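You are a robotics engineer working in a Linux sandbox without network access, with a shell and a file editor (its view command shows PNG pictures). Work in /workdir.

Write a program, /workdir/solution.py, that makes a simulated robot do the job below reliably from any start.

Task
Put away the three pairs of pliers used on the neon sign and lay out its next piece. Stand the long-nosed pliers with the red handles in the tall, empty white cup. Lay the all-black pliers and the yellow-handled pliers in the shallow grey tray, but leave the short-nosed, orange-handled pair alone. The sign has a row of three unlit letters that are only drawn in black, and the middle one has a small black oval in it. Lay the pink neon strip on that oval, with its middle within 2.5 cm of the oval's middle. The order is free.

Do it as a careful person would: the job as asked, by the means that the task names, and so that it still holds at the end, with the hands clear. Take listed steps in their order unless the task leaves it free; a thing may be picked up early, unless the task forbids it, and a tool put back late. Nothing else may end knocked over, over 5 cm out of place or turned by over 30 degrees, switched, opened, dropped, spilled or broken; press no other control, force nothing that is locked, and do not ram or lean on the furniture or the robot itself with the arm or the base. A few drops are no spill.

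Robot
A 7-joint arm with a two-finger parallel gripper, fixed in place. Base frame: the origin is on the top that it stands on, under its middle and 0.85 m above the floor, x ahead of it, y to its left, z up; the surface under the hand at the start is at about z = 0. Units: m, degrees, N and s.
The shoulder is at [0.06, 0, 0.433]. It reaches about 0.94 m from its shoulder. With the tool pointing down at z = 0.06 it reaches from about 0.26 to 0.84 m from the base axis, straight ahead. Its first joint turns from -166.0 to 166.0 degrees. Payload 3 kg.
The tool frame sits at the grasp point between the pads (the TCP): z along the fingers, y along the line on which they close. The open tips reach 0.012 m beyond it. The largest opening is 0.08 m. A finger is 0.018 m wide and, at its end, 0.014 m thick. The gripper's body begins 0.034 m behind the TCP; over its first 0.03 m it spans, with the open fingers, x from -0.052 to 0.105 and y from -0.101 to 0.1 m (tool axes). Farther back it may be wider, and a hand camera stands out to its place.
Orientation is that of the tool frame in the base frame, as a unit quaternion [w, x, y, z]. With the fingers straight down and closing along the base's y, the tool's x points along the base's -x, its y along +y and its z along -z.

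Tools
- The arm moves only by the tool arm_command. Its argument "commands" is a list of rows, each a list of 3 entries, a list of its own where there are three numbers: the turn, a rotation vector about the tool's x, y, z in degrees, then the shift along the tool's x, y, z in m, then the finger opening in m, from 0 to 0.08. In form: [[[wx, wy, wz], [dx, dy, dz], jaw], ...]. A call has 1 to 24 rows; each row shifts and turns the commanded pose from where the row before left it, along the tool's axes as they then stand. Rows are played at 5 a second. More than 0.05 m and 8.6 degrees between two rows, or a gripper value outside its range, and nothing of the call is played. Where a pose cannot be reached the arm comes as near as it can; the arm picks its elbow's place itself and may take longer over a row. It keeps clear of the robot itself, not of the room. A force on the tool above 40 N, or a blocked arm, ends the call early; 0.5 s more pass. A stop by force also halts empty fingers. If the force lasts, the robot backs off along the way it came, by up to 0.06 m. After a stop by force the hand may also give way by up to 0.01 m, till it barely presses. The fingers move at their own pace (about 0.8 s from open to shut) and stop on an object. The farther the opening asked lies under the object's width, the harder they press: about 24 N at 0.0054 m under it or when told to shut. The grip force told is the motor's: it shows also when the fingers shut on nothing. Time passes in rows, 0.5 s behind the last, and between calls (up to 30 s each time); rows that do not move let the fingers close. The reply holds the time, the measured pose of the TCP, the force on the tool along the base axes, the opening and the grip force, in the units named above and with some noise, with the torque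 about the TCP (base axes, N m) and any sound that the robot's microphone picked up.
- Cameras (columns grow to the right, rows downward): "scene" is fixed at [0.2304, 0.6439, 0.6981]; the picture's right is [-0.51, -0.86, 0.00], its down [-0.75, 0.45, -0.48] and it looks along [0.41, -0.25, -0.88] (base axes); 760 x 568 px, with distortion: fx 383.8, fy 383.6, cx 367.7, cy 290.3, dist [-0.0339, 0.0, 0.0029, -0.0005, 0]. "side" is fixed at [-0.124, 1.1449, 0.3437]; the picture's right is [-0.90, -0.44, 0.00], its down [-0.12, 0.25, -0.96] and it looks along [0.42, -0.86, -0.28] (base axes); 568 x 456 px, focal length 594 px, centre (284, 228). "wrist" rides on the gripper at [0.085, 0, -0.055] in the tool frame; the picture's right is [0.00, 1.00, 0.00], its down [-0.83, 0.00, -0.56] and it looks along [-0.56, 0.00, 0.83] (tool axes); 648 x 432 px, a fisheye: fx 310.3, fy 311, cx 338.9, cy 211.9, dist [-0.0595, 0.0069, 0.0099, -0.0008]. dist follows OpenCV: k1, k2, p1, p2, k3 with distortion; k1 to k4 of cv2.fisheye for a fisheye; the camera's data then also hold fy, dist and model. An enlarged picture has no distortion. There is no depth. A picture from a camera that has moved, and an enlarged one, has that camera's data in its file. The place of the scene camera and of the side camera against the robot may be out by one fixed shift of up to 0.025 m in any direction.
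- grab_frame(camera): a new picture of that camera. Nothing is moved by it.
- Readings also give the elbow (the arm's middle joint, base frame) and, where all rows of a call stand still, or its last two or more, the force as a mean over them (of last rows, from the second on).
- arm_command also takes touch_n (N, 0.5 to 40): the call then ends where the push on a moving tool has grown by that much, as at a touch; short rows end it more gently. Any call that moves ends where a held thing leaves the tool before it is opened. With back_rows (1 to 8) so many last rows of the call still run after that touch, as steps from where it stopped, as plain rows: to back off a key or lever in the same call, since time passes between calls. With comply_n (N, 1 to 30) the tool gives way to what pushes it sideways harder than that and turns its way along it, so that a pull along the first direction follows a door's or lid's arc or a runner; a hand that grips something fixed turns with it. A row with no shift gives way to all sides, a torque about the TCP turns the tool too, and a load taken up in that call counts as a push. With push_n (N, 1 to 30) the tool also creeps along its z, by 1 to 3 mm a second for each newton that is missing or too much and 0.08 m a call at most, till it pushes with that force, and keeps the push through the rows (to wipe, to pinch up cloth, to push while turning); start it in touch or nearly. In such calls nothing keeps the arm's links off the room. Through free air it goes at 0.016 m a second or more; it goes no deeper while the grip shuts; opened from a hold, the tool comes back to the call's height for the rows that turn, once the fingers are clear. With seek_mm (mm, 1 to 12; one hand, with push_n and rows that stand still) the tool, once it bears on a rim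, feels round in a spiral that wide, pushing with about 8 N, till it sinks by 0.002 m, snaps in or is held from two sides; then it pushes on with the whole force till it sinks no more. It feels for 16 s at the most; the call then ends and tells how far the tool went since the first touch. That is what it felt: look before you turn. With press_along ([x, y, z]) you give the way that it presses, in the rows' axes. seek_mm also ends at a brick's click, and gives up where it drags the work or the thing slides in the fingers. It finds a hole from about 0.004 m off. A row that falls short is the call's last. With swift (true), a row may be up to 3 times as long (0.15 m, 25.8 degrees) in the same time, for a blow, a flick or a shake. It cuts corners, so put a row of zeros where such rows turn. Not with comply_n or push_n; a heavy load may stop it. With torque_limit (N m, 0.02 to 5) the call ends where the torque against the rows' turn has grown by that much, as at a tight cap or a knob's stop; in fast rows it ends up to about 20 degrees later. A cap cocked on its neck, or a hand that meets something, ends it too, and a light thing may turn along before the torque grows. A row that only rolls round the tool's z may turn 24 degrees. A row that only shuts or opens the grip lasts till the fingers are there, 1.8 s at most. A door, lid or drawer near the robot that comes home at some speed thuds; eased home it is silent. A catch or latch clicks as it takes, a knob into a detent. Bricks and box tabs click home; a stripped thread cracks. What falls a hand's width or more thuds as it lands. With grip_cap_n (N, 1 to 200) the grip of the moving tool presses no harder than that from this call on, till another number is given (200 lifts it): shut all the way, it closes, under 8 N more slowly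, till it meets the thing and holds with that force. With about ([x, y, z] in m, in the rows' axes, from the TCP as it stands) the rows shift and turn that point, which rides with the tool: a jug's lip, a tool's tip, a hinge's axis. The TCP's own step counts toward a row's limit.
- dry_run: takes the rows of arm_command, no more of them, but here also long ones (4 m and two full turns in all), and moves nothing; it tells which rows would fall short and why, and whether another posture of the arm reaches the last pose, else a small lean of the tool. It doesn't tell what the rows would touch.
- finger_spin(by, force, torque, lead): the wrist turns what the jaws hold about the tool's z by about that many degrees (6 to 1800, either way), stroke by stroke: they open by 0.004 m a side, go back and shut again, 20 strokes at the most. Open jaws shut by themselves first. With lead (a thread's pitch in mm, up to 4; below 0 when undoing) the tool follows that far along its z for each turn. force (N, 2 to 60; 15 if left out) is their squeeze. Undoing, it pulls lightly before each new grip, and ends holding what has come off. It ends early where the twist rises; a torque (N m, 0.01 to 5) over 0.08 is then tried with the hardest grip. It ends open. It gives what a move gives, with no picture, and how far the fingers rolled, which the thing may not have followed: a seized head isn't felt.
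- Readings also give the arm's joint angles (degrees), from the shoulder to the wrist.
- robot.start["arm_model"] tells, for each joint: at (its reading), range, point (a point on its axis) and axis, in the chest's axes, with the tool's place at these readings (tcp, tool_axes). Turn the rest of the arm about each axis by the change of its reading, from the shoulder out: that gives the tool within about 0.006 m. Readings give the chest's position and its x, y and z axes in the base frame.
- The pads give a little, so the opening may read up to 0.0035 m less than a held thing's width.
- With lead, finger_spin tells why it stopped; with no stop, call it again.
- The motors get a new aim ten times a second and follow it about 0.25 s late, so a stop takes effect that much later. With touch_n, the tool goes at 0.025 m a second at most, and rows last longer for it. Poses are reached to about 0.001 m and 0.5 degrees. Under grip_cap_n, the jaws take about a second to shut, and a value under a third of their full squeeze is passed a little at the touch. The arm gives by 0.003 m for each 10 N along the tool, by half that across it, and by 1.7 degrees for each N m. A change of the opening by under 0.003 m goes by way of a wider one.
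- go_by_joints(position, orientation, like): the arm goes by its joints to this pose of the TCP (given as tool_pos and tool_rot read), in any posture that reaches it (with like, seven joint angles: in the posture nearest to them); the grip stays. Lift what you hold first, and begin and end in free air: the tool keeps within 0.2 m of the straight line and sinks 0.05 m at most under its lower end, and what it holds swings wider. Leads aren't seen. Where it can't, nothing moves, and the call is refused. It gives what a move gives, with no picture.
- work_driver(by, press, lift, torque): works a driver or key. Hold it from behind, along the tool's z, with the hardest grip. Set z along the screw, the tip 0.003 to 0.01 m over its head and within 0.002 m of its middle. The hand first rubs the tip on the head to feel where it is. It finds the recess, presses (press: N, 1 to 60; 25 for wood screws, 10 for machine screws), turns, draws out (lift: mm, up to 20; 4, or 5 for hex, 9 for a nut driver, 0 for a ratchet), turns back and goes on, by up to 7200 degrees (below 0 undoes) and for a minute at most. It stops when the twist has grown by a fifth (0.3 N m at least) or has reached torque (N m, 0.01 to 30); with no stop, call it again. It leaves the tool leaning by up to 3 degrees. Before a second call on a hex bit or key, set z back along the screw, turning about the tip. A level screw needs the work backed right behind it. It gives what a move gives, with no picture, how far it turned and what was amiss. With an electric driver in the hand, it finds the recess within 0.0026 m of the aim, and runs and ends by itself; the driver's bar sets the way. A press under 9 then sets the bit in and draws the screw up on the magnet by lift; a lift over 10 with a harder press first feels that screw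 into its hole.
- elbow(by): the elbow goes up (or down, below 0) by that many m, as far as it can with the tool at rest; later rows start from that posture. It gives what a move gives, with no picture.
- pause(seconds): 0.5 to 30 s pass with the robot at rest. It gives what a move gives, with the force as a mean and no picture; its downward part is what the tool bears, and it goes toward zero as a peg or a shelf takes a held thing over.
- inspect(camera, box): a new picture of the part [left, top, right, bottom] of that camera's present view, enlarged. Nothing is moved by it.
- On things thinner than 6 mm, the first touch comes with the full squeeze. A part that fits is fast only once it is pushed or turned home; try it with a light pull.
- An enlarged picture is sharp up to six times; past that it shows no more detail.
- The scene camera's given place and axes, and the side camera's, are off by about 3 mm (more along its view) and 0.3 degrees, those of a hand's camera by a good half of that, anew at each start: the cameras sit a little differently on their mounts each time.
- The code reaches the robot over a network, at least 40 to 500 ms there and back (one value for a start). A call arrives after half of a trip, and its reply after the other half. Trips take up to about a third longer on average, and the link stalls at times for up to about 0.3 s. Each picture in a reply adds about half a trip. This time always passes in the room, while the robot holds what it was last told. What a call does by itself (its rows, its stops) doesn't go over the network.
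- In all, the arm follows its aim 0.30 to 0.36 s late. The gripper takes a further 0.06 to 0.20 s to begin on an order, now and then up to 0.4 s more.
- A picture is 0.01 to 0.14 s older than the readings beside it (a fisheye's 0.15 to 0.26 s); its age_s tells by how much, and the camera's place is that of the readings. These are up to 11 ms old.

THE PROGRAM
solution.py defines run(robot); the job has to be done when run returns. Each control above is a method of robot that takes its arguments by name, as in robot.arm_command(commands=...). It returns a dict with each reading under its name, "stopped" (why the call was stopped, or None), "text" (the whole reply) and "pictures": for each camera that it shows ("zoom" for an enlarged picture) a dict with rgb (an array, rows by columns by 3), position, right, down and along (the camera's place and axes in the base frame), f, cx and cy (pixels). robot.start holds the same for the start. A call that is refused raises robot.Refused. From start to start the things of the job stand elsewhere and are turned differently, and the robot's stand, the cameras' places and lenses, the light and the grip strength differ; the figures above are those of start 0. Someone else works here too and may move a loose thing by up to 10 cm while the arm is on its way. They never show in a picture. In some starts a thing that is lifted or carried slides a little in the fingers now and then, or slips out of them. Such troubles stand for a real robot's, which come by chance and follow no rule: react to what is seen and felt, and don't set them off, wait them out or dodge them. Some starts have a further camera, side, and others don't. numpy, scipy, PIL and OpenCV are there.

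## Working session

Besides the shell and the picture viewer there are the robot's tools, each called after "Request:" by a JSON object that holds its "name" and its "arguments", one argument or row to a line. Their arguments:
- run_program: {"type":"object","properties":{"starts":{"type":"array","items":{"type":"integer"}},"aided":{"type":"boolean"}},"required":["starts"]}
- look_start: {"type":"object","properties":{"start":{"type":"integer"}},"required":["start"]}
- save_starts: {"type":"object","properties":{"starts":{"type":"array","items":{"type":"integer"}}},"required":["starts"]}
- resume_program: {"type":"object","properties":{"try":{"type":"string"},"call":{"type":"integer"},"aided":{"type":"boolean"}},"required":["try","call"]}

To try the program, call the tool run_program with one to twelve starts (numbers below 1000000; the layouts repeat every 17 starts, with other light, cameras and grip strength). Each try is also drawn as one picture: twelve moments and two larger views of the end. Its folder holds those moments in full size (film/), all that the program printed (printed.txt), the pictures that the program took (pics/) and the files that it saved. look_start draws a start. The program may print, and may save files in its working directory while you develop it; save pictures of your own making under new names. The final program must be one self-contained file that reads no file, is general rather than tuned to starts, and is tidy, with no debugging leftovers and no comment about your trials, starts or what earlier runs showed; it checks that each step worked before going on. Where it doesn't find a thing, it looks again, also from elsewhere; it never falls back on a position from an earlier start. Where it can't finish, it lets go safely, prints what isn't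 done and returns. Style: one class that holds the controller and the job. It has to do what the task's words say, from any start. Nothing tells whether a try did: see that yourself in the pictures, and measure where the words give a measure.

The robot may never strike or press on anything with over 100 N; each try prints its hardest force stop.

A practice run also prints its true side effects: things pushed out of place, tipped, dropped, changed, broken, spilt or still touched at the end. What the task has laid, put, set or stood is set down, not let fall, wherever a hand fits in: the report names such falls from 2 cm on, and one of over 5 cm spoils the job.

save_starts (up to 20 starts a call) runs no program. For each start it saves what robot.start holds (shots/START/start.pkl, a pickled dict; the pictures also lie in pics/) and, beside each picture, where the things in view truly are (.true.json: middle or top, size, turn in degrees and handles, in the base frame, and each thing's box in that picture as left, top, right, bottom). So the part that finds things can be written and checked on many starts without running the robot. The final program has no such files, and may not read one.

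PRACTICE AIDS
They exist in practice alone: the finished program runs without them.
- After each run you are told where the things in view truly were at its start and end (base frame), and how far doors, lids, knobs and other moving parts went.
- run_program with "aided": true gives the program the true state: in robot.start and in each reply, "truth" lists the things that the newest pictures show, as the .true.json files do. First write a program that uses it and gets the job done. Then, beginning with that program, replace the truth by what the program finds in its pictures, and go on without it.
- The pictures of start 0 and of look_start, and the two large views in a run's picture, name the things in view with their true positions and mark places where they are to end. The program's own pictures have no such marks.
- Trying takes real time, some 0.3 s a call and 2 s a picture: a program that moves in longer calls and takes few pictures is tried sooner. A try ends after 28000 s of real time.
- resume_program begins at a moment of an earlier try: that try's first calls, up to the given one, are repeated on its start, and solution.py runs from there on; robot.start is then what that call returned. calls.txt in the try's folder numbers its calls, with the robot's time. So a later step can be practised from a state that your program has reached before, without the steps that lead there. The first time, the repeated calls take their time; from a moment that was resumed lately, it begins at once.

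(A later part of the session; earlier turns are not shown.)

Request:
{"name": "run_program", "arguments": {
  "starts": [171,172,173,174,176,192,1001,2002,3003,40004,500005,777777],
  "aided": false
}}

```text
start 171: the program ran to its end; ended at 385 s after 172 calls; force stops 0; side effects: none; picture: runs/034_start171/film.png
truly, at the start (base frame, m): long nose pliers middle [0.45, 0.056, 0.009], turned -104.0 degrees; white pen cup top [0.123, 0.628, 0.004], turned 19.0 degrees; black side pliers middle [0.528, 0.043, 0.009], turned 87.0 degrees; tray for cut strokes top [0.413, 0.7, 0.003], turned 90.0 degrees; yellow and black pliers middle [0.578, -0.029, 0.009], turned 113.0 degrees; pink neon piece middle [0.397, 0.378, 0.01], turned 90.0 degrees; upper letter outline top [0.485, 0.242, 0.004], turned 90.0 degrees; length of soft neon flex middle [0.186, 0.289, 0.005]
truly, at the end (base frame, m): long nose pliers middle [0.115, 0.623, 0.082], turned -26.0 degrees; white pen cup top [0.125, 0.627, 0.004], turned 19.0 degrees; black side pliers middle [0.435, 0.676, 0.009], turned -150.0 degrees; tray for cut strokes top [0.413, 0.7, 0.003], turned 90.0 degrees; yellow and black pliers middle [0.357, 0.692, 0.009], turned 64.0 degrees; pink neon piece middle [0.493, 0.218, 0.01], turned 34.0 degrees; upper letter outline top [0.485, 0.242, 0.004], turned 90.0 degrees; moving handle of the long nose pliers middle [0.117, 0.644, 0.101], turned to 6.6 degrees (shut 0.0, open 32.0); moving handle of the yellow and black pliers middle [0.337, 0.695, 0.009], turned to -0.0 degrees (shut 0.0, open 32.0); marker pen middle [0.23, 0.85, 0.009], turned 170.0 degrees; small spray bottle trigger middle [0.21, 1.069, 0.18], turned to -0.0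 degrees (shut 0.0, open 20.0)
truly, parts that move: moving handle of the black side pliers turns from 0 (shut) to 32 (open) degrees: 0 at the start, 0 to 0 on the way, 0 at the end; moving handle of the long nose pliers turns from 0 (shut) to 32 (open) degrees: 0 at the start, 0 to 6.6 on the way, 6.6 at the end; moving handle of the yellow and black pliers turns from 0 (shut) to 32 (open) degrees: -0 at the start, -0 to -0 on the way, -0 at the end; segment turns from -60 (shut) to 60 (open) degrees: 0 at the start, 0 to 0 on the way, 0 at the end; segment turns from -60 (shut) to 60 (open) degrees: 0 at the start, 0 to 0 on the way, 0 at the end; segment turns from -60 (shut) to 60 (open) degrees: 0 at the start, 0 to 0 on the way, 0 at the end; segment turns from -60 (shut) to 60 (open) degrees: -0 at the start, -0 to -0 on the way, -0 at the end; segment turns from -60 (shut) to 60 (open) degrees: -0 at the start, -0 to -0 on the way, -0 at the end
All done.

start 172: the program ran to its end; ended at 366 s after 174 calls; force stops 0; side effects: none; picture: runs/034_start172/film.png
truly, at the start (base frame, m): long nose pliers middle [0.45, 0.056, 0.009], turned -104.0 degrees; white pen cup top [0.042, 0.647, 0.004], turned 101.0 degrees; black side pliers middle [0.528, 0.043, 0.009], turned 87.0 degrees; tray for cut strokes top [0.412, 0.7, 0.003], turned 90.0 degrees; yellow and black pliers middle [0.578, -0.029, 0.009], turned 113.0 degrees; pink neon piece middle [0.397, 0.378, 0.01], turned 90.0 degrees; upper letter outline top [0.485, 0.243, 0.004], turned 90.0 degrees; soldering iron middle [0.398, -0.173, 0.107], turned -54.0 degrees; moving handle of the yellow and black pliers middle [0.563, -0.042, 0.009], turned to -0.0 degrees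 (shut 0.0, open 32.0); shorter bendable neon piece middle [0.654, -0.078, 0.01], turned -10.0 degrees; glue bottle middle [0.65, 0.05, 0.044], turned 110.0 degrees; moving handle of the black side pliers middle [0.51, 0.044, 0.009], turned to 0.0 degrees (shut 0.0, open 32.0); temperature dial middle [0.436, -0.229, 0.066], turned to 180.0 degrees (shut 0.0, open 270.0); moving handle of the long nose pliers middle [0.471, 0.072, 0.009], turned to 0.0 degrees (shut 0.0, open 32.0); soldering station switch middle [0.454, -0.218, 0.037], turned to 12.0 degrees (shut -12.0, open 12.0); nearly used up roll of clear tape middle [0.628, -0.278, 0.023], turned 90.0 degrees
truly, at the end (base frame, m): long nose pliers middle [0.034, 0.644, 0.082], turned -14.0 degrees; white pen cup top [0.043, 0.647, 0.004], turned 101.0 degrees; black side pliers middle [0.424, 0.681, 0.009], turned -150.0 degrees; tray for cut strokes top [0.412, 0.7, 0.003], turned 90.0 degrees; yellow and black pliers middle [0.348, 0.709, 0.009], turned -118.0 degrees; pink neon piece middle [0.494, 0.218, 0.01], turned 35.0 degrees; upper letter outline top [0.485, 0.243, 0.004], turned 90.0 degrees; moving handle of the long nose pliers middle [0.029, 0.661, 0.101], turned to -0.0 degrees (shut 0.0, open 32.0); marker pen middle [0.23, 0.85, 0.009], turned 170.0 degrees
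truly, parts that move: moving handle of the yellow and black pliers turns from 0 (shut) to 32 (open) degrees: -0 at the start, -0 to -0 on the way, -0 at the end; moving handle of the black side pliers turns from 0 (shut) to 32 (open) degrees: 0 at the start, 0 to 0 on the way, 0 at the end; temperature dial turns from 0 (shut) to 270 (open) degrees: 180 at the start, 180 to 180 on the way, 180 at the end; moving handle of the long nose pliers turns from 0 (shut) to 32 (open) degrees: 0 at the start, 0 to 0 on the way, -0 at the end; soldering station switch turns from -12 (shut) to 12 (open) degrees: 12 at the start, 12 to 12 on the way, 12 at the end; segment turns from -60 (shut) to 60 (open) degrees: 0 at the start, 0 to 0 on the way, 0 at the end; segment turns from -60 (shut) to 60 (open) degrees: 0 at the start, 0 to 0 on the way, 0 at the end; segment turns from -60 (shut) to 60 (open) degrees: 0 at the start, 0 to 0 on the way, 0 at the end
All done.

start 173: the program ran to its end; ended at 387 s after 192 calls; force stops 0; side effects: none; picture: runs/034_start173/film.png
truly, at the start (base frame, m): long nose pliers middle [0.45, 0.056, 0.009], turned -104.0 degrees; white pen cup top [0.015, 0.635, 0.004], turned 35.0 degrees; black side pliers middle [0.528, 0.043, 0.009], turned 87.0 degrees; tray for cut strokes top [0.412, 0.7, 0.003], turned 90.0 degrees; yellow and black pliers middle [0.578, -0.029, 0.009], turned 113.0 degrees; pink neon piece middle [0.397, 0.378, 0.01], turned 90.0 degrees; upper letter outline top [0.485, 0.243, 0.004], turned 90.0 degrees; length of soft neon flex middle [0.186, 0.29, 0.005]; marker pen middle [0.23, 0.85, 0.009], turned 170.0 degrees
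truly, at the end (base frame, m): long nose pliers middle [0.011, 0.627, 0.082], turned -4.0 degrees; white pen cup top [0.018, 0.635, 0.004], turned 35.0 degrees; black side pliers middle [0.438, 0.681, 0.009], turned -151.0 degrees; tray for cut strokes top [0.412, 0.7, 0.003], turned 90.0 degrees; yellow and black pliers middle [0.364, 0.707, 0.009], turned 61.0 degrees; pink neon piece middle [0.493, 0.223, 0.01], turned 34.0 degrees; upper letter outline top [0.485, 0.243, 0.004], turned 90.0 degrees; moving handle of the long nose pliers middle [0.001, 0.644, 0.1], turned to -0.0 degrees (shut 0.0, open 32.0); marker pen middle [0.23, 0.85, 0.009], turned 170.0 degrees
truly, parts that move: moving handle of the black side pliers turns from 0 (shut) to 32 (open) degrees: 0 at the start, 0 to 0 on the way, 0 at the end; moving handle of the long nose pliers turns from 0 (shut) to 32 (open) degrees: 0 at the start, 0 to 0 on the way, -0 at the end; segment turns from -60 (shut) to 60 (open) degrees: 0 at the start, 0 to 0 on the way, 0 at the end; segment turns from -60 (shut) to 60 (open) degrees: 0 at the start, 0 to 0 on the way, 0 at the end; moving handle of the yellow and black pliers turns from 0 (shut) to 32 (open) degrees: -0 at the start, -0 to -0 on the way, -0 at the end; segment turns from -60 (shut) to 60 (open) degrees: 0 at the start, 0 to 0 on the way, 0 at the end; segment turns from -60 (shut) to 60 (open) degrees: -0 at the start, -0 to -0 on the way, -0 at the end; segment turns from -60 (shut) to 60 (open) degrees: -0 at the start, -0 to -0 on the way, -0 at the end
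pink strip onto the oval: the fingers did not get round it
All done.

start 174: the program ran to its end; ended at 434 s after 192 calls; force stops 0; side effects: none; picture: runs/034_start174/film.png
truly, at the start (base frame, m): long nose pliers middle [0.45, 0.006, 0.009], turned -104.0 degrees; white pen cup top [0.173, 0.627, 0.004], turned 15.0 degrees; black side pliers middle [0.528, -0.007, 0.009], turned 87.0 degrees; tray for cut strokes top [0.412, 0.65, 0.003], turned 90.0 degrees; yellow and black pliers middle [0.578, -0.079, 0.009], turned 113.0 degrees; pink neon piece middle [0.397, 0.328, 0.01], turned 90.0 degrees; upper letter outline top [0.485, 0.193, 0.004], turned 90.0 degrees; moving handle of the long nose pliers middle [0.471, 0.022, 0.009], turned to 0.0 degrees (shut 0.0, open 32.0); moving handle of the black side pliers middle [0.51, -0.006, 0.009], turned to 0.0 degrees (shut 0.0, open 32.0); glue bottle middle [0.65, 0.0, 0.044], turned 110.0 degrees; neon sign middle [0.622, 0.176, 0.008], turned 90.0 degrees; longer bendable neon piece middle [0.666, 0.132, 0.01], turned 84.0 degrees; segment middle [0.667, 0.145, 0.01], turned to 0.0 degrees (shut -60.0, open 60.0); segment middle [0.668, 0.155, 0.01], turned to 0.0 degrees (shut -60.0, open 60.0); segment middle [0.669, 0.165, 0.01], turned to 0.0 degrees (shut -60.0, open 60.0); moving handle of the yellow and black pliers middle [0.563, -0.092, 0.009], turned to -0.0 degrees (shut 0.0, open 32.0)
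truly, at the end (base frame, m): long nose pliers middle [0.156, 0.632, 0.085], turned -27.0 degrees; white pen cup top [0.173, 0.627, 0.004], turned 15.0 degrees; black side pliers middle [0.442, 0.629, 0.009], turned 29.0 degrees; tray for cut strokes top [0.412, 0.65, 0.003], turned 90.0 degrees; yellow and black pliers middle [0.375, 0.687, 0.009], turned 35.0 degrees; pink neon piece middle [0.492, 0.168, 0.01], turned 35.0 degrees; upper letter outline top [0.485, 0.193, 0.004], turned 90.0 degrees; moving handle of the long nose pliers middle [0.158, 0.648, 0.106], turned to 0.0 degrees (shut 0.0, open 32.0); marker pen middle [0.23, 0.8, 0.009], turned 170.0 degrees; moving handle of the yellow and black pliers middle [0.359, 0.7, 0.009], turned to -0.0 degrees (shut 0.0, open 32.0); moving handle of the black side pliers middle [0.433, 0.645, 0.009], turned to 0.0 degrees (shut 0.0, open 32.0); sponge middle [0.21, 0.93, 0.016]
truly, parts that move: moving handle of the long nose pliers turns from 0 (shut) to 32 (open) degrees: 0 at the start, 0 to 1 on the way, 0 at the end; moving handle of the black side pliers turns from 0 (shut) to 32 (open) degrees: 0 at the start, 0 to 0 on the way, 0 at the end; segment turns from -60 (shut) to 60 (open) degrees: 0 at the start, 0 to 0 on the way, 0 at the end; segment turns from -60 (shut) to 60 (open) degrees: 0 at the start, 0 to 0 on the way, 0 at the end; segment turns from -60 (shut) to 60 (open) degrees: 0 at the start, 0 to 0 on the way, 0 at the end; moving handle of the yellow and black pliers turns from 0 (shut) to 32 (open) degrees: -0 at the start, -0 to -0 on the way, -0 at the end; segment turns from -60 (shut) to 60 (open) degrees: -0 at the start, -0 to -0 on the way, -0 at the end; segment turns from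 -60 (shut) to 60 (open) degrees: -0 at the start, -0 to -0 on the way, -0 at the end
yellow pliers into the tray: it slipped out of the fingers
All done.

start 176: the program ran to its end; ended at 386 s after 191 calls; force stops 0; side effects: none; picture: runs/034_start176/film.png
truly, at the start (base frame, m): long nose pliers middle [0.45, 0.006, 0.009], turned -104.0 degrees; white pen cup top [0.069, 0.532, 0.004], turned 145.0 degrees; black side pliers middle [0.528, -0.007, 0.009], turned 87.0 degrees; tray for cut strokes top [0.413, 0.65, 0.003], turned 90.0 degrees; yellow and black pliers middle [0.578, -0.079, 0.009], turned 113.0 degrees; pink neon piece middle [0.397, 0.328, 0.01], turned 90.0 degrees; upper letter outline top [0.485, 0.192, 0.004], turned 90.0 degrees; length of soft neon flex middle [0.186, 0.239, 0.005]
truly, at the end (base frame, m): long nose pliers middle [0.054, 0.533, 0.084], turned -20.0 degrees; white pen cup top [0.069, 0.532, 0.004], turned 145.0 degrees; black side pliers middle [0.436, 0.627, 0.009], turned 29.0 degrees; tray for cut strokes top [0.413, 0.65, 0.003], turned 90.0 degrees; yellow and black pliers middle [0.354, 0.674, 0.009], turned 62.0 degrees; pink neon piece middle [0.492, 0.173, 0.01], turned 26.0 degrees; upper letter outline top [0.485, 0.192, 0.004], turned 90.0 degrees; moving handle of the long nose pliers middle [0.053, 0.55, 0.104], turned to -0.0 degrees (shut 0.0, open 32.0); marker pen middle [0.23, 0.8, 0.009], turned 170.0 degrees; moving handle of the yellow and black pliers middle [0.334, 0.678, 0.009], turned to -0.0 degrees (shut 0.0, open 32.0)
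truly, parts that move: moving handle of the black side pliers turns from 0 (shut) to 32 (open) degrees: 0 at the start, 0 to 0 on the way, 0 at the end; moving handle of the long nose pliers turns from 0 (shut) to 32 (open) degrees: 0 at the start, 0 to 0 on the way, -0 at the end; moving handle of the yellow and black pliers turns from 0 (shut) to 32 (open) degrees: -0 at the start, -0 to -0 on the way, -0 at the end; segment turns from -60 (shut) to 60 (open) degrees: 0 at the start, 0 to 0 on the way, 0 at the end; segment turns from -60 (shut) to 60 (open) degrees: -0 at the start, -0 to -0 on the way, -0 at the end; segment turns from -60 (shut) to 60 (open) degrees: -0 at the start, -0 to -0 on the way, -0 at the end; segment turns from -60 (shut) to 60 (open) degrees: 0 at the start, 0 to 0 on the way, 0 at the end; segment turns from -60 (shut) to 60 (open) degrees: 0 at the start, 0 to 0 on the way, 0 at the end
yellow pliers into the tray: it slipped out of the fingers
All done.

start 192: the program ran to its end; ended at 353 s after 172 calls; force stops 0; side effects: none; picture: runs/034_start192/film.png
truly, at the start (base frame, m): long nose pliers middle [0.322, -0.314, 0.009], turned -149.0 degrees; white pen cup top [0.348, 0.387, 0.004], turned 135.0 degrees; black side pliers middle [0.368, -0.379, 0.009], turned 42.0 degrees; tray for cut strokes top [0.751, 0.168, 0.003], turned 45.0 degrees; yellow and black pliers middle [0.353, -0.465, 0.009], turned 68.0 degrees; pink neon piece middle [0.512, -0.049, 0.01], turned 45.0 degrees; upper letter outline top [0.479, -0.207, 0.004], turned 45.0 degrees; length of soft neon flex middle [0.301, 0.038, 0.005]; marker pen middle [0.728, 0.403, 0.009], turned 125.0 degrees
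truly, at the end (base frame, m): long nose pliers middle [0.342, 0.386, 0.082], turned -46.0 degrees; white pen cup top [0.351, 0.385, 0.004], turned 136.0 degrees; black side pliers middle [0.755, 0.135, 0.009], turned -16.0 degrees; tray for cut strokes top [0.751, 0.168, 0.003], turned 45.0 degrees; yellow and black pliers middle [0.729, 0.226, 0.009], turned 19.0 degrees; pink neon piece middle [0.471, -0.23, 0.01], turned -40.0 degrees; upper letter outline top [0.479, -0.207, 0.004], turned 45.0 degrees; moving handle of the long nose pliers middle [0.347, 0.403, 0.101], turned to -0.0 degrees (shut 0.0, open 32.0)
truly, parts that move: moving handle of the black side pliers turns from 0 (shut) to 32 (open) degrees: 0 at the start, 0 to 0 on the way, 0 at the end; moving handle of the long nose pliers turns from 0 (shut) to 32 (open) degrees: 0 at the start, 0 to 0 on the way, -0 at the end; segment turns from -60 (shut) to 60 (open) degrees: 0 at the start, 0 to 0 on the way, 0 at the end; moving handle of the yellow and black pliers turns from 0 (shut) to 32 (open) degrees: -0 at the start, -0 to -0 on the way, -0 at the end; segment turns from -60 (shut) to 60 (open) degrees: 0 at the start, 0 to 0 on the way, 0 at the end; segment turns from -60 (shut) to 60 (open) degrees: 0 at the start, 0 to 0 on the way, 0 at the end; segment turns from -60 (shut) to 60 (open) degrees: -0 at the start, -0 to -0 on the way, -0 at the end; segment turns from -60 (shut) to 60 (open) degrees: -0 at the start, -0 to -0 on the way, -0 at the end
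All done.

start 1001: the program ran to its end; ended at 490 s after 213 calls; force stops 0; side effects: none; picture: runs/034_start1001/film.png
truly, at the start (base frame, m): long nose pliers middle [0.45, 0.006, 0.009], turned -104.0 degrees; white pen cup top [0.067, 0.562, 0.004], turned 20.0 degrees; black side pliers middle [0.528, -0.007, 0.009], turned 87.0 degrees; tray for cut strokes top [0.413, 0.65, 0.003], turned 90.0 degrees; yellow and black pliers middle [0.578, -0.079, 0.009], turned 113.0 degrees; pink neon piece middle [0.397, 0.328, 0.01], turned 90.0 degrees; upper letter outline top [0.485, 0.192, 0.004], turned 90.0 degrees; length of soft neon flex middle [0.186, 0.239, 0.005]; neon sign middle [0.622, 0.176, 0.008], turned 90.0 degrees; segment middle [0.669, 0.164, 0.01], turned to 0.0 degrees (shut -60.0, open 60.0); moving handle of the long nose pliers middle [0.471, 0.022, 0.009], turned to 0.0 degrees (shut 0.0, open 32.0); segment middle [0.668, 0.154, 0.01], turned to 0.0 degrees (shut -60.0, open 60.0); segment middle [0.667, 0.144, 0.01], turned to 0.0 degrees (shut -60.0, open 60.0); longer bendable neon piece middle [0.666, 0.132, 0.01], turned 84.0 degrees; moving handle of the black side pliers middle [0.51, -0.006, 0.009], turned to 0.0 degrees (shut 0.0, open 32.0); neon flex coil middle [0.706, 0.519, 0.039], turned 90.0 degrees
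truly, at the end (base frame, m): long nose pliers middle [0.076, 0.55, 0.084], turned 167.0 degrees; white pen cup top [0.067, 0.562, 0.004], turned 20.0 degrees; black side pliers middle [0.444, 0.625, 0.009], turned 29.0 degrees; tray for cut strokes top [0.412, 0.65, 0.003], turned 90.0 degrees; yellow and black pliers middle [0.357, 0.667, 0.009], turned 63.0 degrees; pink neon piece middle [0.493, 0.165, 0.01], turned 34.0 degrees; upper letter outline top [0.485, 0.192, 0.004], turned 90.0 degrees; moving handle of the long nose pliers middle [0.089, 0.563, 0.103], turned to 0.0 degrees (shut 0.0, open 32.0); marker pen middle [0.23, 0.8, 0.009], turned 170.0 degrees; moving handle of the yellow and black pliers middle [0.337, 0.671, 0.009], turned to -0.0 degrees (shut 0.0, open 32.0)
truly, parts that move: segment turns from -60 (shut) to 60 (open) degrees: 0 at the start, 0 to 0 on the way, 0 at the end; moving handle of the long nose pliers turns from 0 (shut) to 32 (open) degrees: 0 at the start, 0 to 0 on the way, 0 at the end; segment turns from -60 (shut) to 60 (open) degrees: 0 at the start, 0 to 0 on the way, 0 at the end; segment turns from -60 (shut) to 60 (open) degrees: 0 at the start, 0 to 0 on the way, 0 at the end; moving handle of the black side pliers turns from 0 (shut) to 32 (open) degrees: 0 at the start, 0 to 0 on the way, 0 at the end; moving handle of the yellow and black pliers turns from 0 (shut) to 32 (open) degrees: -0 at the start, -0 to -0 on the way, -0 at the end; segment turns from -60 (shut) to 60 (open) degrees: -0 at the start, -0 to -0 on the way, -0 at the end; segment turns from -60 (shut) to 60 (open) degrees: -0 at the start, -0 to -0 on the way, -0 at the end
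yellow pliers into the tray: it slipped out of the fingers
yellow pliers into the tray: it slipped out of the fingers
All done.

start 2002: the program ran to its end; ended at 341 s after 173 calls; force stops 0; side effects: none; picture: runs/034_start2002/film.png
truly, at the start (base frame, m): long nose pliers middle [0.45, 0.056, 0.009], turned -104.0 degrees; white pen cup top [0.182, 0.693, 0.004], turned 161.0 degrees; black side pliers middle [0.528, 0.043, 0.009], turned 87.0 degrees; tray for cut strokes top [0.412, 0.7, 0.003], turned 90.0 degrees; yellow and black pliers middle [0.578, -0.029, 0.009], turned 113.0 degrees; pink neon piece middle [0.397, 0.378, 0.01], turned 90.0 degrees; upper letter outline top [0.485, 0.243, 0.004], turned 90.0 degrees; moving handle of the long nose pliers middle [0.471, 0.072, 0.009], turned to 0.0 degrees (shut 0.0, open 32.0); moving handle of the black side pliers middle [0.51, 0.044, 0.009], turned to 0.0 degrees (shut 0.0, open 32.0); glue bottle middle [0.65, 0.05, 0.044], turned 110.0 degrees; neon sign middle [0.622, 0.226, 0.008], turned 90.0 degrees; longer bendable neon piece middle [0.666, 0.182, 0.01], turned 84.0 degrees; moving handle of the yellow and black pliers middle [0.563, -0.042, 0.009], turned to -0.0 degrees (shut 0.0, open 32.0); segment middle [0.667, 0.195, 0.01], turned to 0.0 degrees (shut -60.0, open 60.0); segment middle [0.668, 0.205, 0.01], turned to 0.0 degrees (shut -60.0, open 60.0); segment middle [0.669, 0.215, 0.01], turned to 0.0 degrees (shut -60.0, open 60.0)
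truly, at the end (base frame, m): long nose pliers middle [0.175, 0.694, 0.082], turned -39.0 degrees; white pen cup top [0.183, 0.693, 0.004], turned 160.0 degrees; black side pliers middle [0.379, 0.7, 0.009], turned 60.0 degrees; tray for cut strokes top [0.412, 0.7, 0.003], turned 90.0 degrees; yellow and black pliers middle [0.44, 0.661, 0.009], turned -149.0 degrees; pink neon piece middle [0.493, 0.216, 0.01], turned 34.0 degrees; upper letter outline top [0.485, 0.243, 0.004], turned 90.0 degrees; moving handle of the long nose pliers middle [0.181, 0.713, 0.101], turned to 2.6 degrees (shut 0.0, open 32.0); marker pen middle [0.23, 0.85, 0.009], turned 170.0 degrees; moving handle of the black side pliers middle [0.363, 0.709, 0.009], turned to 0.0 degrees (shut 0.0, open 32.0); small spray bottle trigger middle [0.21, 1.069, 0.18], turned to -0.0 degrees (shut 0.0, open 20.0); moving handle of the yellow and black pliers middle [0.455, 0.647, 0.009], turned to -0.0 degrees (shut 0.0, open 32.0); sponge middle [0.21, 0.98, 0.016]
truly, parts that move: moving handle of the long nose pliers turns from 0 (shut) to 32 (open) degrees: 0 at the start, 0 to 2.6 on the way, 2.6 at the end; moving handle of the black side pliers turns from 0 (shut) to 32 (open) degrees: 0 at the start, 0 to 0 on the way, 0 at the end; moving handle of the yellow and black pliers turns from 0 (shut) to 32 (open) degrees: -0 at the start, -0 to -0 on the way, -0 at the end; segment turns from -60 (shut) to 60 (open) degrees: 0 at the start, 0 to 0 on the way, 0 at the end; segment turns from -60 (shut) to 60 (open) degrees: 0 at the start, 0 to 0 on the way, 0 at the end; segment turns from -60 (shut) to 60 (open) degrees: 0 at the start, 0 to 0 on the way, 0 at the end; segment turns from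 -60 (shut) to 60 (open) degrees: -0 at the start, -0 to -0 on the way, -0 at the end; segment turns from -60 (shut) to 60 (open) degrees: -0 at the start, -0 to -0 on the way, -0 at the end
All done.

start 3003: the program ran to its end; ended at 378 s after 172 calls; force stops 0; side effects: none; picture: runs/034_start3003/film.png
truly, at the start (base frame, m): long nose pliers middle [0.45, 0.106, 0.009], turned -104.0 degrees; white pen cup top [0.159, 0.692, 0.004], turned 98.0 degrees; black side pliers middle [0.528, 0.093, 0.009], turned 87.0 degrees; tray for cut strokes top [0.412, 0.75, 0.003], turned 90.0 degrees; yellow and black pliers middle [0.578, 0.021, 0.009], turned 113.0 degrees; pink neon piece middle [0.397, 0.428, 0.01], turned 90.0 degrees; upper letter outline top [0.485, 0.293, 0.004], turned 90.0 degrees; soldering iron middle [0.398, -0.123, 0.107], turned -54.0 degrees; moving handle of the black side pliers middle [0.51, 0.094, 0.009], turned to 0.0 degrees (shut 0.0, open 32.0); moving handle of the long nose pliers middle [0.47, 0.122, 0.009], turned to 0.0 degrees (shut 0.0, open 32.0); moving handle of the yellow and black pliers middle [0.563, 0.008, 0.009], turned to -0.0 degrees (shut 0.0, open 32.0); glue bottle middle [0.65, 0.1, 0.044], turned 110.0 degrees; temperature dial middle [0.436, -0.179, 0.066], turned to 180.0 degrees (shut 0.0, open 270.0); soldering station switch middle [0.454, -0.168, 0.037], turned to 12.0 degrees (shut -12.0, open 12.0); segment middle [0.68, -0.032, 0.01], turned to -0.0 degrees (shut -60.0, open 60.0); longer bendable neon piece middle [0.666, 0.232, 0.01], turned 84.0 degrees
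truly, at the end (base frame, m): long nose pliers middle [0.151, 0.688, 0.082], turned -19.0 degrees; white pen cup top [0.16, 0.692, 0.004], turned 98.0 degrees; black side pliers middle [0.344, 0.744, 0.009], turned -120.0 degrees; tray for cut strokes top [0.412, 0.749, 0.003], turned 90.0 degrees; yellow and black pliers middle [0.421, 0.714, 0.009], turned -145.0 degrees; pink neon piece middle [0.495, 0.266, 0.01], turned 32.0 degrees; upper letter outline top [0.485, 0.293, 0.004], turned 90.0 degrees; moving handle of the long nose pliers middle [0.147, 0.706, 0.1], turned to -0.0 degrees (shut 0.0, open 32.0); moving handle of the black side pliers middle [0.36, 0.734, 0.009], turned to 0.0 degrees (shut 0.0, open 32.0); marker pen middle [0.23, 0.9, 0.009], turned 170.0 degrees; moving handle of the yellow and black pliers middle [0.437, 0.701, 0.009], turned to -0.0 degrees (shut 0.0, open 32.0)
truly, parts that move: moving handle of the black side pliers turns from 0 (shut) to 32 (open) degrees: 0 at the start, 0 to 0 on the way, 0 at the end; moving handle of the long nose pliers turns from 0 (shut) to 32 (open) degrees: 0 at the start, 0 to 0 on the way, -0 at the end; moving handle of the yellow and black pliers turns from 0 (shut) to 32 (open) degrees: -0 at the start, -0 to -0 on the way, -0 at the end; temperature dial turns from 0 (shut) to 270 (open) degrees: 180 at the start, 180 to 180 on the way, 180 at the end; soldering station switch turns from -12 (shut) to 12 (open) degrees: 12 at the start, 12 to 12 on the way, 12 at the end; segment turns from -60 (shut) to 60 (open) degrees: -0 at the start, -0 to -0 on the way, -0 at the end; segment turns from -60 (shut) to 60 (open) degrees: 0 at the start, 0 to 0 on the way, 0 at the end; segment turns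 from -60 (shut) to 60 (open) degrees: 0 at the start, 0 to 0 on the way, 0 at the end
All done.

start 40004: the program ran to its end; ended at 563 s after 233 calls; force stops 0; side effects: none; picture: runs/034_start40004/film.png
truly, at the start (base frame, m): long nose pliers middle [0.45, 0.056, 0.009], turned -104.0 degrees; black side pliers middle [0.528, 0.043, 0.009], turned 87.0 degrees; tray for cut strokes top [0.413, 0.7, 0.003], turned 90.0 degrees; yellow and black pliers middle [0.578, -0.029, 0.009], turned 113.0 degrees; pink neon piece middle [0.397, 0.378, 0.01], turned 90.0 degrees; upper letter outline top [0.485, 0.242, 0.004], turned 90.0 degrees; moving handle of the long nose pliers middle [0.471, 0.072, 0.009], turned to 0.0 degrees (shut 0.0, open 32.0); moving handle of the black side pliers middle [0.51, 0.044, 0.009], turned to 0.0 degrees (shut 0.0, open 32.0); glue bottle middle [0.65, 0.05, 0.044], turned 110.0 degrees; moving handle of the yellow and black pliers middle [0.563, -0.042, 0.009], turned to -0.0 degrees (shut 0.0, open 32.0); longer bendable neon piece middle [0.666, 0.182, 0.01], turned 84.0 degrees; soldering iron middle [0.398, -0.173, 0.107], turned -54.0 degrees; segment middle [0.667, 0.194, 0.01], turned to 0.0 degrees (shut -60.0, open 60.0); neon sign middle [0.622, 0.226, 0.008], turned 90.0 degrees; segment middle [0.668, 0.204, 0.01], turned to 0.0 degrees (shut -60.0, open 60.0); segment middle [0.669, 0.214, 0.01], turned to 0.0 degrees (shut -60.0, open 60.0)
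truly, at the end (base frame, m): long nose pliers middle [0.008, 0.628, 0.082], turned -7.0 degrees; black side pliers middle [0.427, 0.68, 0.009], turned -151.0 degrees; tray for cut strokes top [0.412, 0.7, 0.003], turned 90.0 degrees; yellow and black pliers middle [0.35, 0.71, 0.009], turned 62.0 degrees; pink neon piece middle [0.488, 0.222, 0.01], turned 34.0 degrees; upper letter outline top [0.485, 0.242, 0.004], turned 90.0 degrees; moving handle of the long nose pliers middle [0.0, 0.645, 0.1], turned to -0.0 degrees (shut 0.0, open 32.0); marker pen middle [0.23, 0.85, 0.009], turned 170.0 degrees
truly, parts that move: moving handle of the long nose pliers turns from 0 (shut) to 32 (open) degrees: 0 at the start, 0 to 0 on the way, -0 at the end; moving handle of the black side pliers turns from 0 (shut) to 32 (open) degrees: 0 at the start, 0 to 0 on the way, 0 at the end; moving handle of the yellow and black pliers turns from 0 (shut) to 32 (open) degrees: -0 at the start, -0 to -0 on the way, -0 at the end; segment turns from -60 (shut) to 60 (open) degrees: 0 at the start, 0 to 0 on the way, 0 at the end; segment turns from -60 (shut) to 60 (open) degrees: 0 at the start, 0 to 0 on the way, 0 at the end; segment turns from -60 (shut) to 60 (open) degrees: 0 at the start, 0 to 0 on the way, 0 at the end; segment turns from -60 (shut) to 60 (open) degrees: -0 at the start, -0 to -0 on the way, -0 at the end; segment turns from -60 (shut) to 60 (open) degrees: -0 at the start, -0 to -0 on the way, -0 at the end
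yellow pliers into the tray: it slipped out of the fingers
yellow pliers into the tray: it slipped out of the fingers
red pliers into the cup: the fingers did not get round it
All done.

start 500005: the program ran to its end; ended at 348 s after 172 calls; force stops 0; side effects: none; picture: runs/034_start500005/film.png
truly, at the start (base frame, m): long nose pliers middle [0.45, 0.056, 0.009], turned -104.0 degrees; white pen cup top [0.123, 0.628, 0.004], turned 19.0 degrees; black side pliers middle [0.528, 0.043, 0.009], turned 87.0 degrees; tray for cut strokes top [0.412, 0.7, 0.003], turned 90.0 degrees; yellow and black pliers middle [0.578, -0.029, 0.009], turned 113.0 degrees; pink neon piece middle [0.397, 0.378, 0.01], turned 90.0 degrees; upper letter outline top [0.485, 0.243, 0.004], turned 90.0 degrees; glue bottle middle [0.65, 0.05, 0.044], turned 110.0 degrees; moving handle of the black side pliers middle [0.51, 0.044, 0.009], turned to 0.0 degrees (shut 0.0, open 32.0); moving handle of the long nose pliers middle [0.471, 0.072, 0.009], turned to 0.0 degrees (shut 0.0, open 32.0); moving handle of the yellow and black pliers middle [0.563, -0.042, 0.009], turned to -0.0 degrees (shut 0.0, open 32.0); longer bendable neon piece middle [0.666, 0.182, 0.01], turned 84.0 degrees; segment middle [0.667, 0.195, 0.01], turned to 0.0 degrees (shut -60.0, open 60.0); segment middle [0.668, 0.205, 0.01], turned to 0.0 degrees (shut -60.0, open 60.0); neon sign middle [0.622, 0.226, 0.008], turned 90.0 degrees; segment middle [0.669, 0.215, 0.01], turned to 0.0 degrees (shut -60.0, open 60.0)
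truly, at the end (base frame, m): long nose pliers middle [0.116, 0.621, 0.082], turned -10.0 degrees; white pen cup top [0.124, 0.628, 0.004], turned 20.0 degrees; black side pliers middle [0.385, 0.682, 0.009], turned 28.0 degrees; tray for cut strokes top [0.412, 0.7, 0.003], turned 90.0 degrees; yellow and black pliers middle [0.444, 0.658, 0.009], turned -150.0 degrees; pink neon piece middle [0.49, 0.22, 0.01], turned 33.0 degrees; upper letter outline top [0.485, 0.243, 0.004], turned 90.0 degrees; moving handle of the long nose pliers middle [0.109, 0.639, 0.1], turned to -0.0 degrees (shut 0.0, open 32.0); marker pen middle [0.23, 0.85, 0.009], turned 170.0 degrees; moving handle of the black side pliers middle [0.376, 0.698, 0.009], turned to 0.0 degrees (shut 0.0, open 32.0); small spray bottle trigger middle [0.21, 1.069, 0.18], turned to -0.0 degrees (shut 0.0, open 20.0)
truly, parts that move: moving handle of the black side pliers turns from 0 (shut) to 32 (open) degrees: 0 at the start, 0 to 0 on the way, 0 at the end; moving handle of the long nose pliers turns from 0 (shut) to 32 (open) degrees: 0 at the start, 0 to 0 on the way, -0 at the end; moving handle of the yellow and black pliers turns from 0 (shut) to 32 (open) degrees: -0 at the start, -0 to -0 on the way, -0 at the end; segment turns from -60 (shut) to 60 (open) degrees: 0 at the start, 0 to 0 on the way, 0 at the end; segment turns from -60 (shut) to 60 (open) degrees: 0 at the start, 0 to 0 on the way, 0 at the end; segment turns from -60 (shut) to 60 (open) degrees: 0 at the start, 0 to 0 on the way, 0 at the end; segment turns from -60 (shut) to 60 (open) degrees: -0 at the start, -0 to -0 on the way, -0 at the end; segment turns from -60 (shut) to 60 (open) degrees: -0 at the start, -0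 to -0 on the way, -0 at the end
All done.

start 777777: the program ran to its end; ended at 418 s after 194 calls; force stops 0; side effects: none; picture: runs/034_start777777/film.png
truly, at the start (base frame, m): long nose pliers middle [0.45, 0.056, 0.009], turned -104.0 degrees; white pen cup top [0.094, 0.47, 0.004], turned -32.0 degrees; black side pliers middle [0.528, 0.043, 0.009], turned 87.0 degrees; tray for cut strokes top [0.412, 0.7, 0.003], turned 90.0 degrees; yellow and black pliers middle [0.578, -0.029, 0.009], turned 113.0 degrees; pink neon piece middle [0.397, 0.378, 0.01], turned 90.0 degrees; upper letter outline top [0.485, 0.243, 0.004], turned 90.0 degrees; length of soft neon flex middle [0.186, 0.29, 0.005]; moving handle of the long nose pliers middle [0.471, 0.072, 0.009], turned to 0.0 degrees (shut 0.0, open 32.0)
truly, at the end (base frame, m): long nose pliers middle [0.088, 0.46, 0.082], turned -11.0 degrees; white pen cup top [0.096, 0.468, 0.004], turned -32.0 degrees; black side pliers middle [0.389, 0.686, 0.009], turned 29.0 degrees; tray for cut strokes top [0.412, 0.7, 0.003], turned 90.0 degrees; yellow and black pliers middle [0.453, 0.663, 0.009], turned -149.0 degrees; pink neon piece middle [0.493, 0.219, 0.01], turned 33.0 degrees; upper letter outline top [0.485, 0.243, 0.004], turned 90.0 degrees; moving handle of the long nose pliers middle [0.081, 0.477, 0.1], turned to -0.0 degrees (shut 0.0, open 32.0); length of soft neon flex middle [0.186, 0.29, 0.005]
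truly, parts that move: moving handle of the long nose pliers turns from 0 (shut) to 32 (open) degrees: 0 at the start, 0 to 0 on the way, -0 at the end; moving handle of the black side pliers turns from 0 (shut) to 32 (open) degrees: 0 at the start, 0 to 0 on the way, 0 at the end; moving handle of the yellow and black pliers turns from 0 (shut) to 32 (open) degrees: -0 at the start, -0 to -0 on the way, -0 at the end; segment turns from -60 (shut) to 60 (open) degrees: -0 at the start, -0 to -0 on the way, -0 at the end; segment turns from -60 (shut) to 60 (open) degrees: -0 at the start, -0 to -0 on the way, -0 at the end; segment turns from -60 (shut) to 60 (open) degrees: -0 at the start, -0 to -0 on the way, -0 at the end; segment turns from -60 (shut) to 60 (open) degrees: 0 at the start, 0 to 0 on the way, 0 at the end; segment turns from -60 (shut) to 60 (open) degrees: 0 at the start, 0 to 0 on the way, 0 at the end
red pliers into the cup: the fingers did not get round it
All done.
```

View /workdir/runs/034_start40004/film.png

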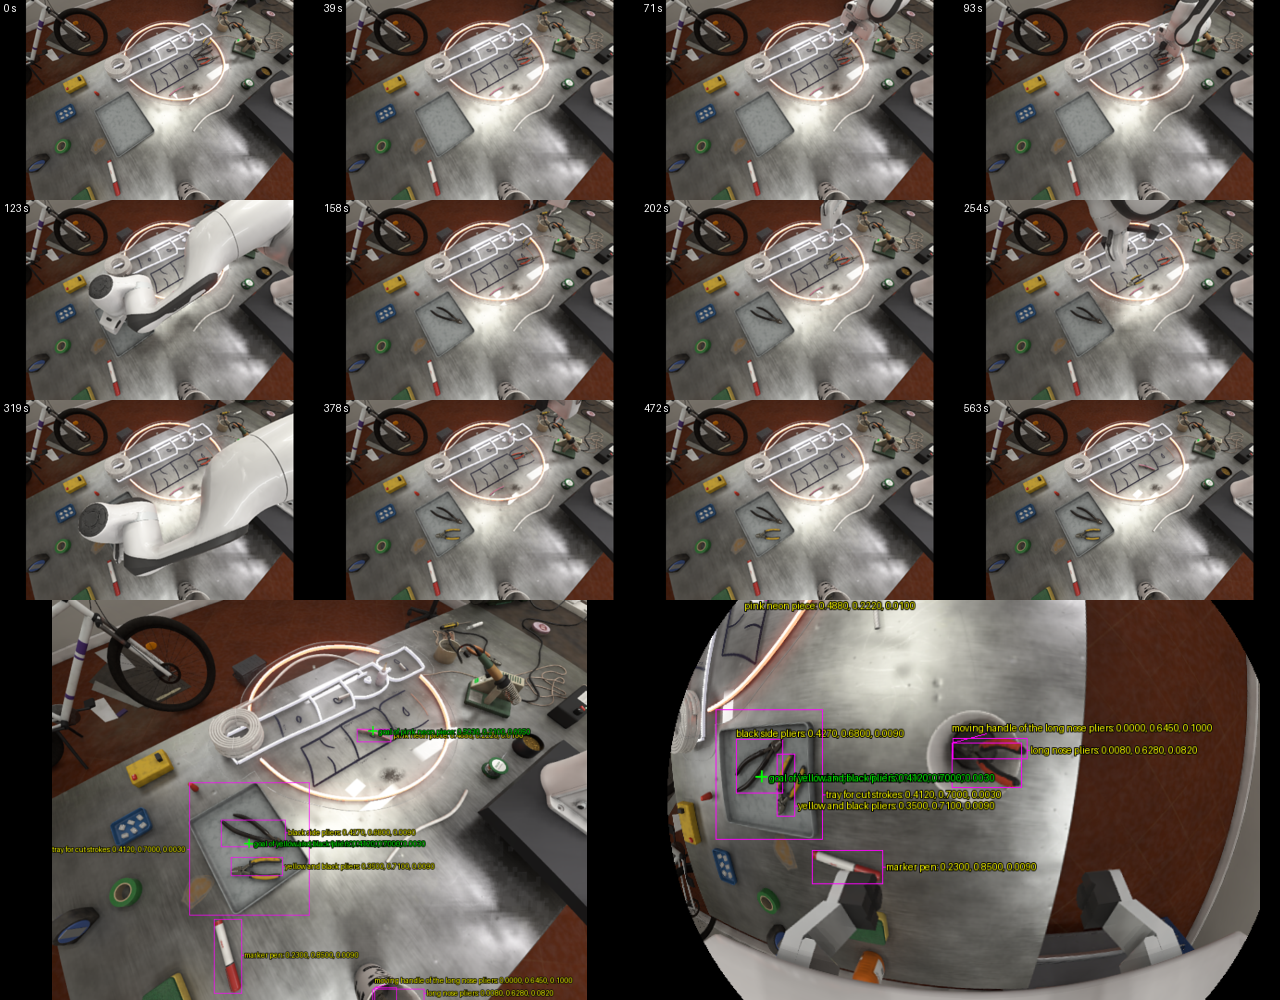

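```bash
cd /workdir; cp dev/main.py dev/main_034.py; ls runs/034_start40004/pics | tail -8; ls runs/034_start40004/film
```

```text
263_zoom.json
263_zoom.png
266_zoom.json
266_zoom.png
271_zoom.json
271_zoom.png
274_zoom.json
274_zoom.png
00_0s.png
01_39s.png
02_71s.png
03_93s.png
04_123s.png
05_158s.png
06_202s.png
07_254s.png
08_319s.png
09_378s.png
10_472s.png
11_563s.png
```

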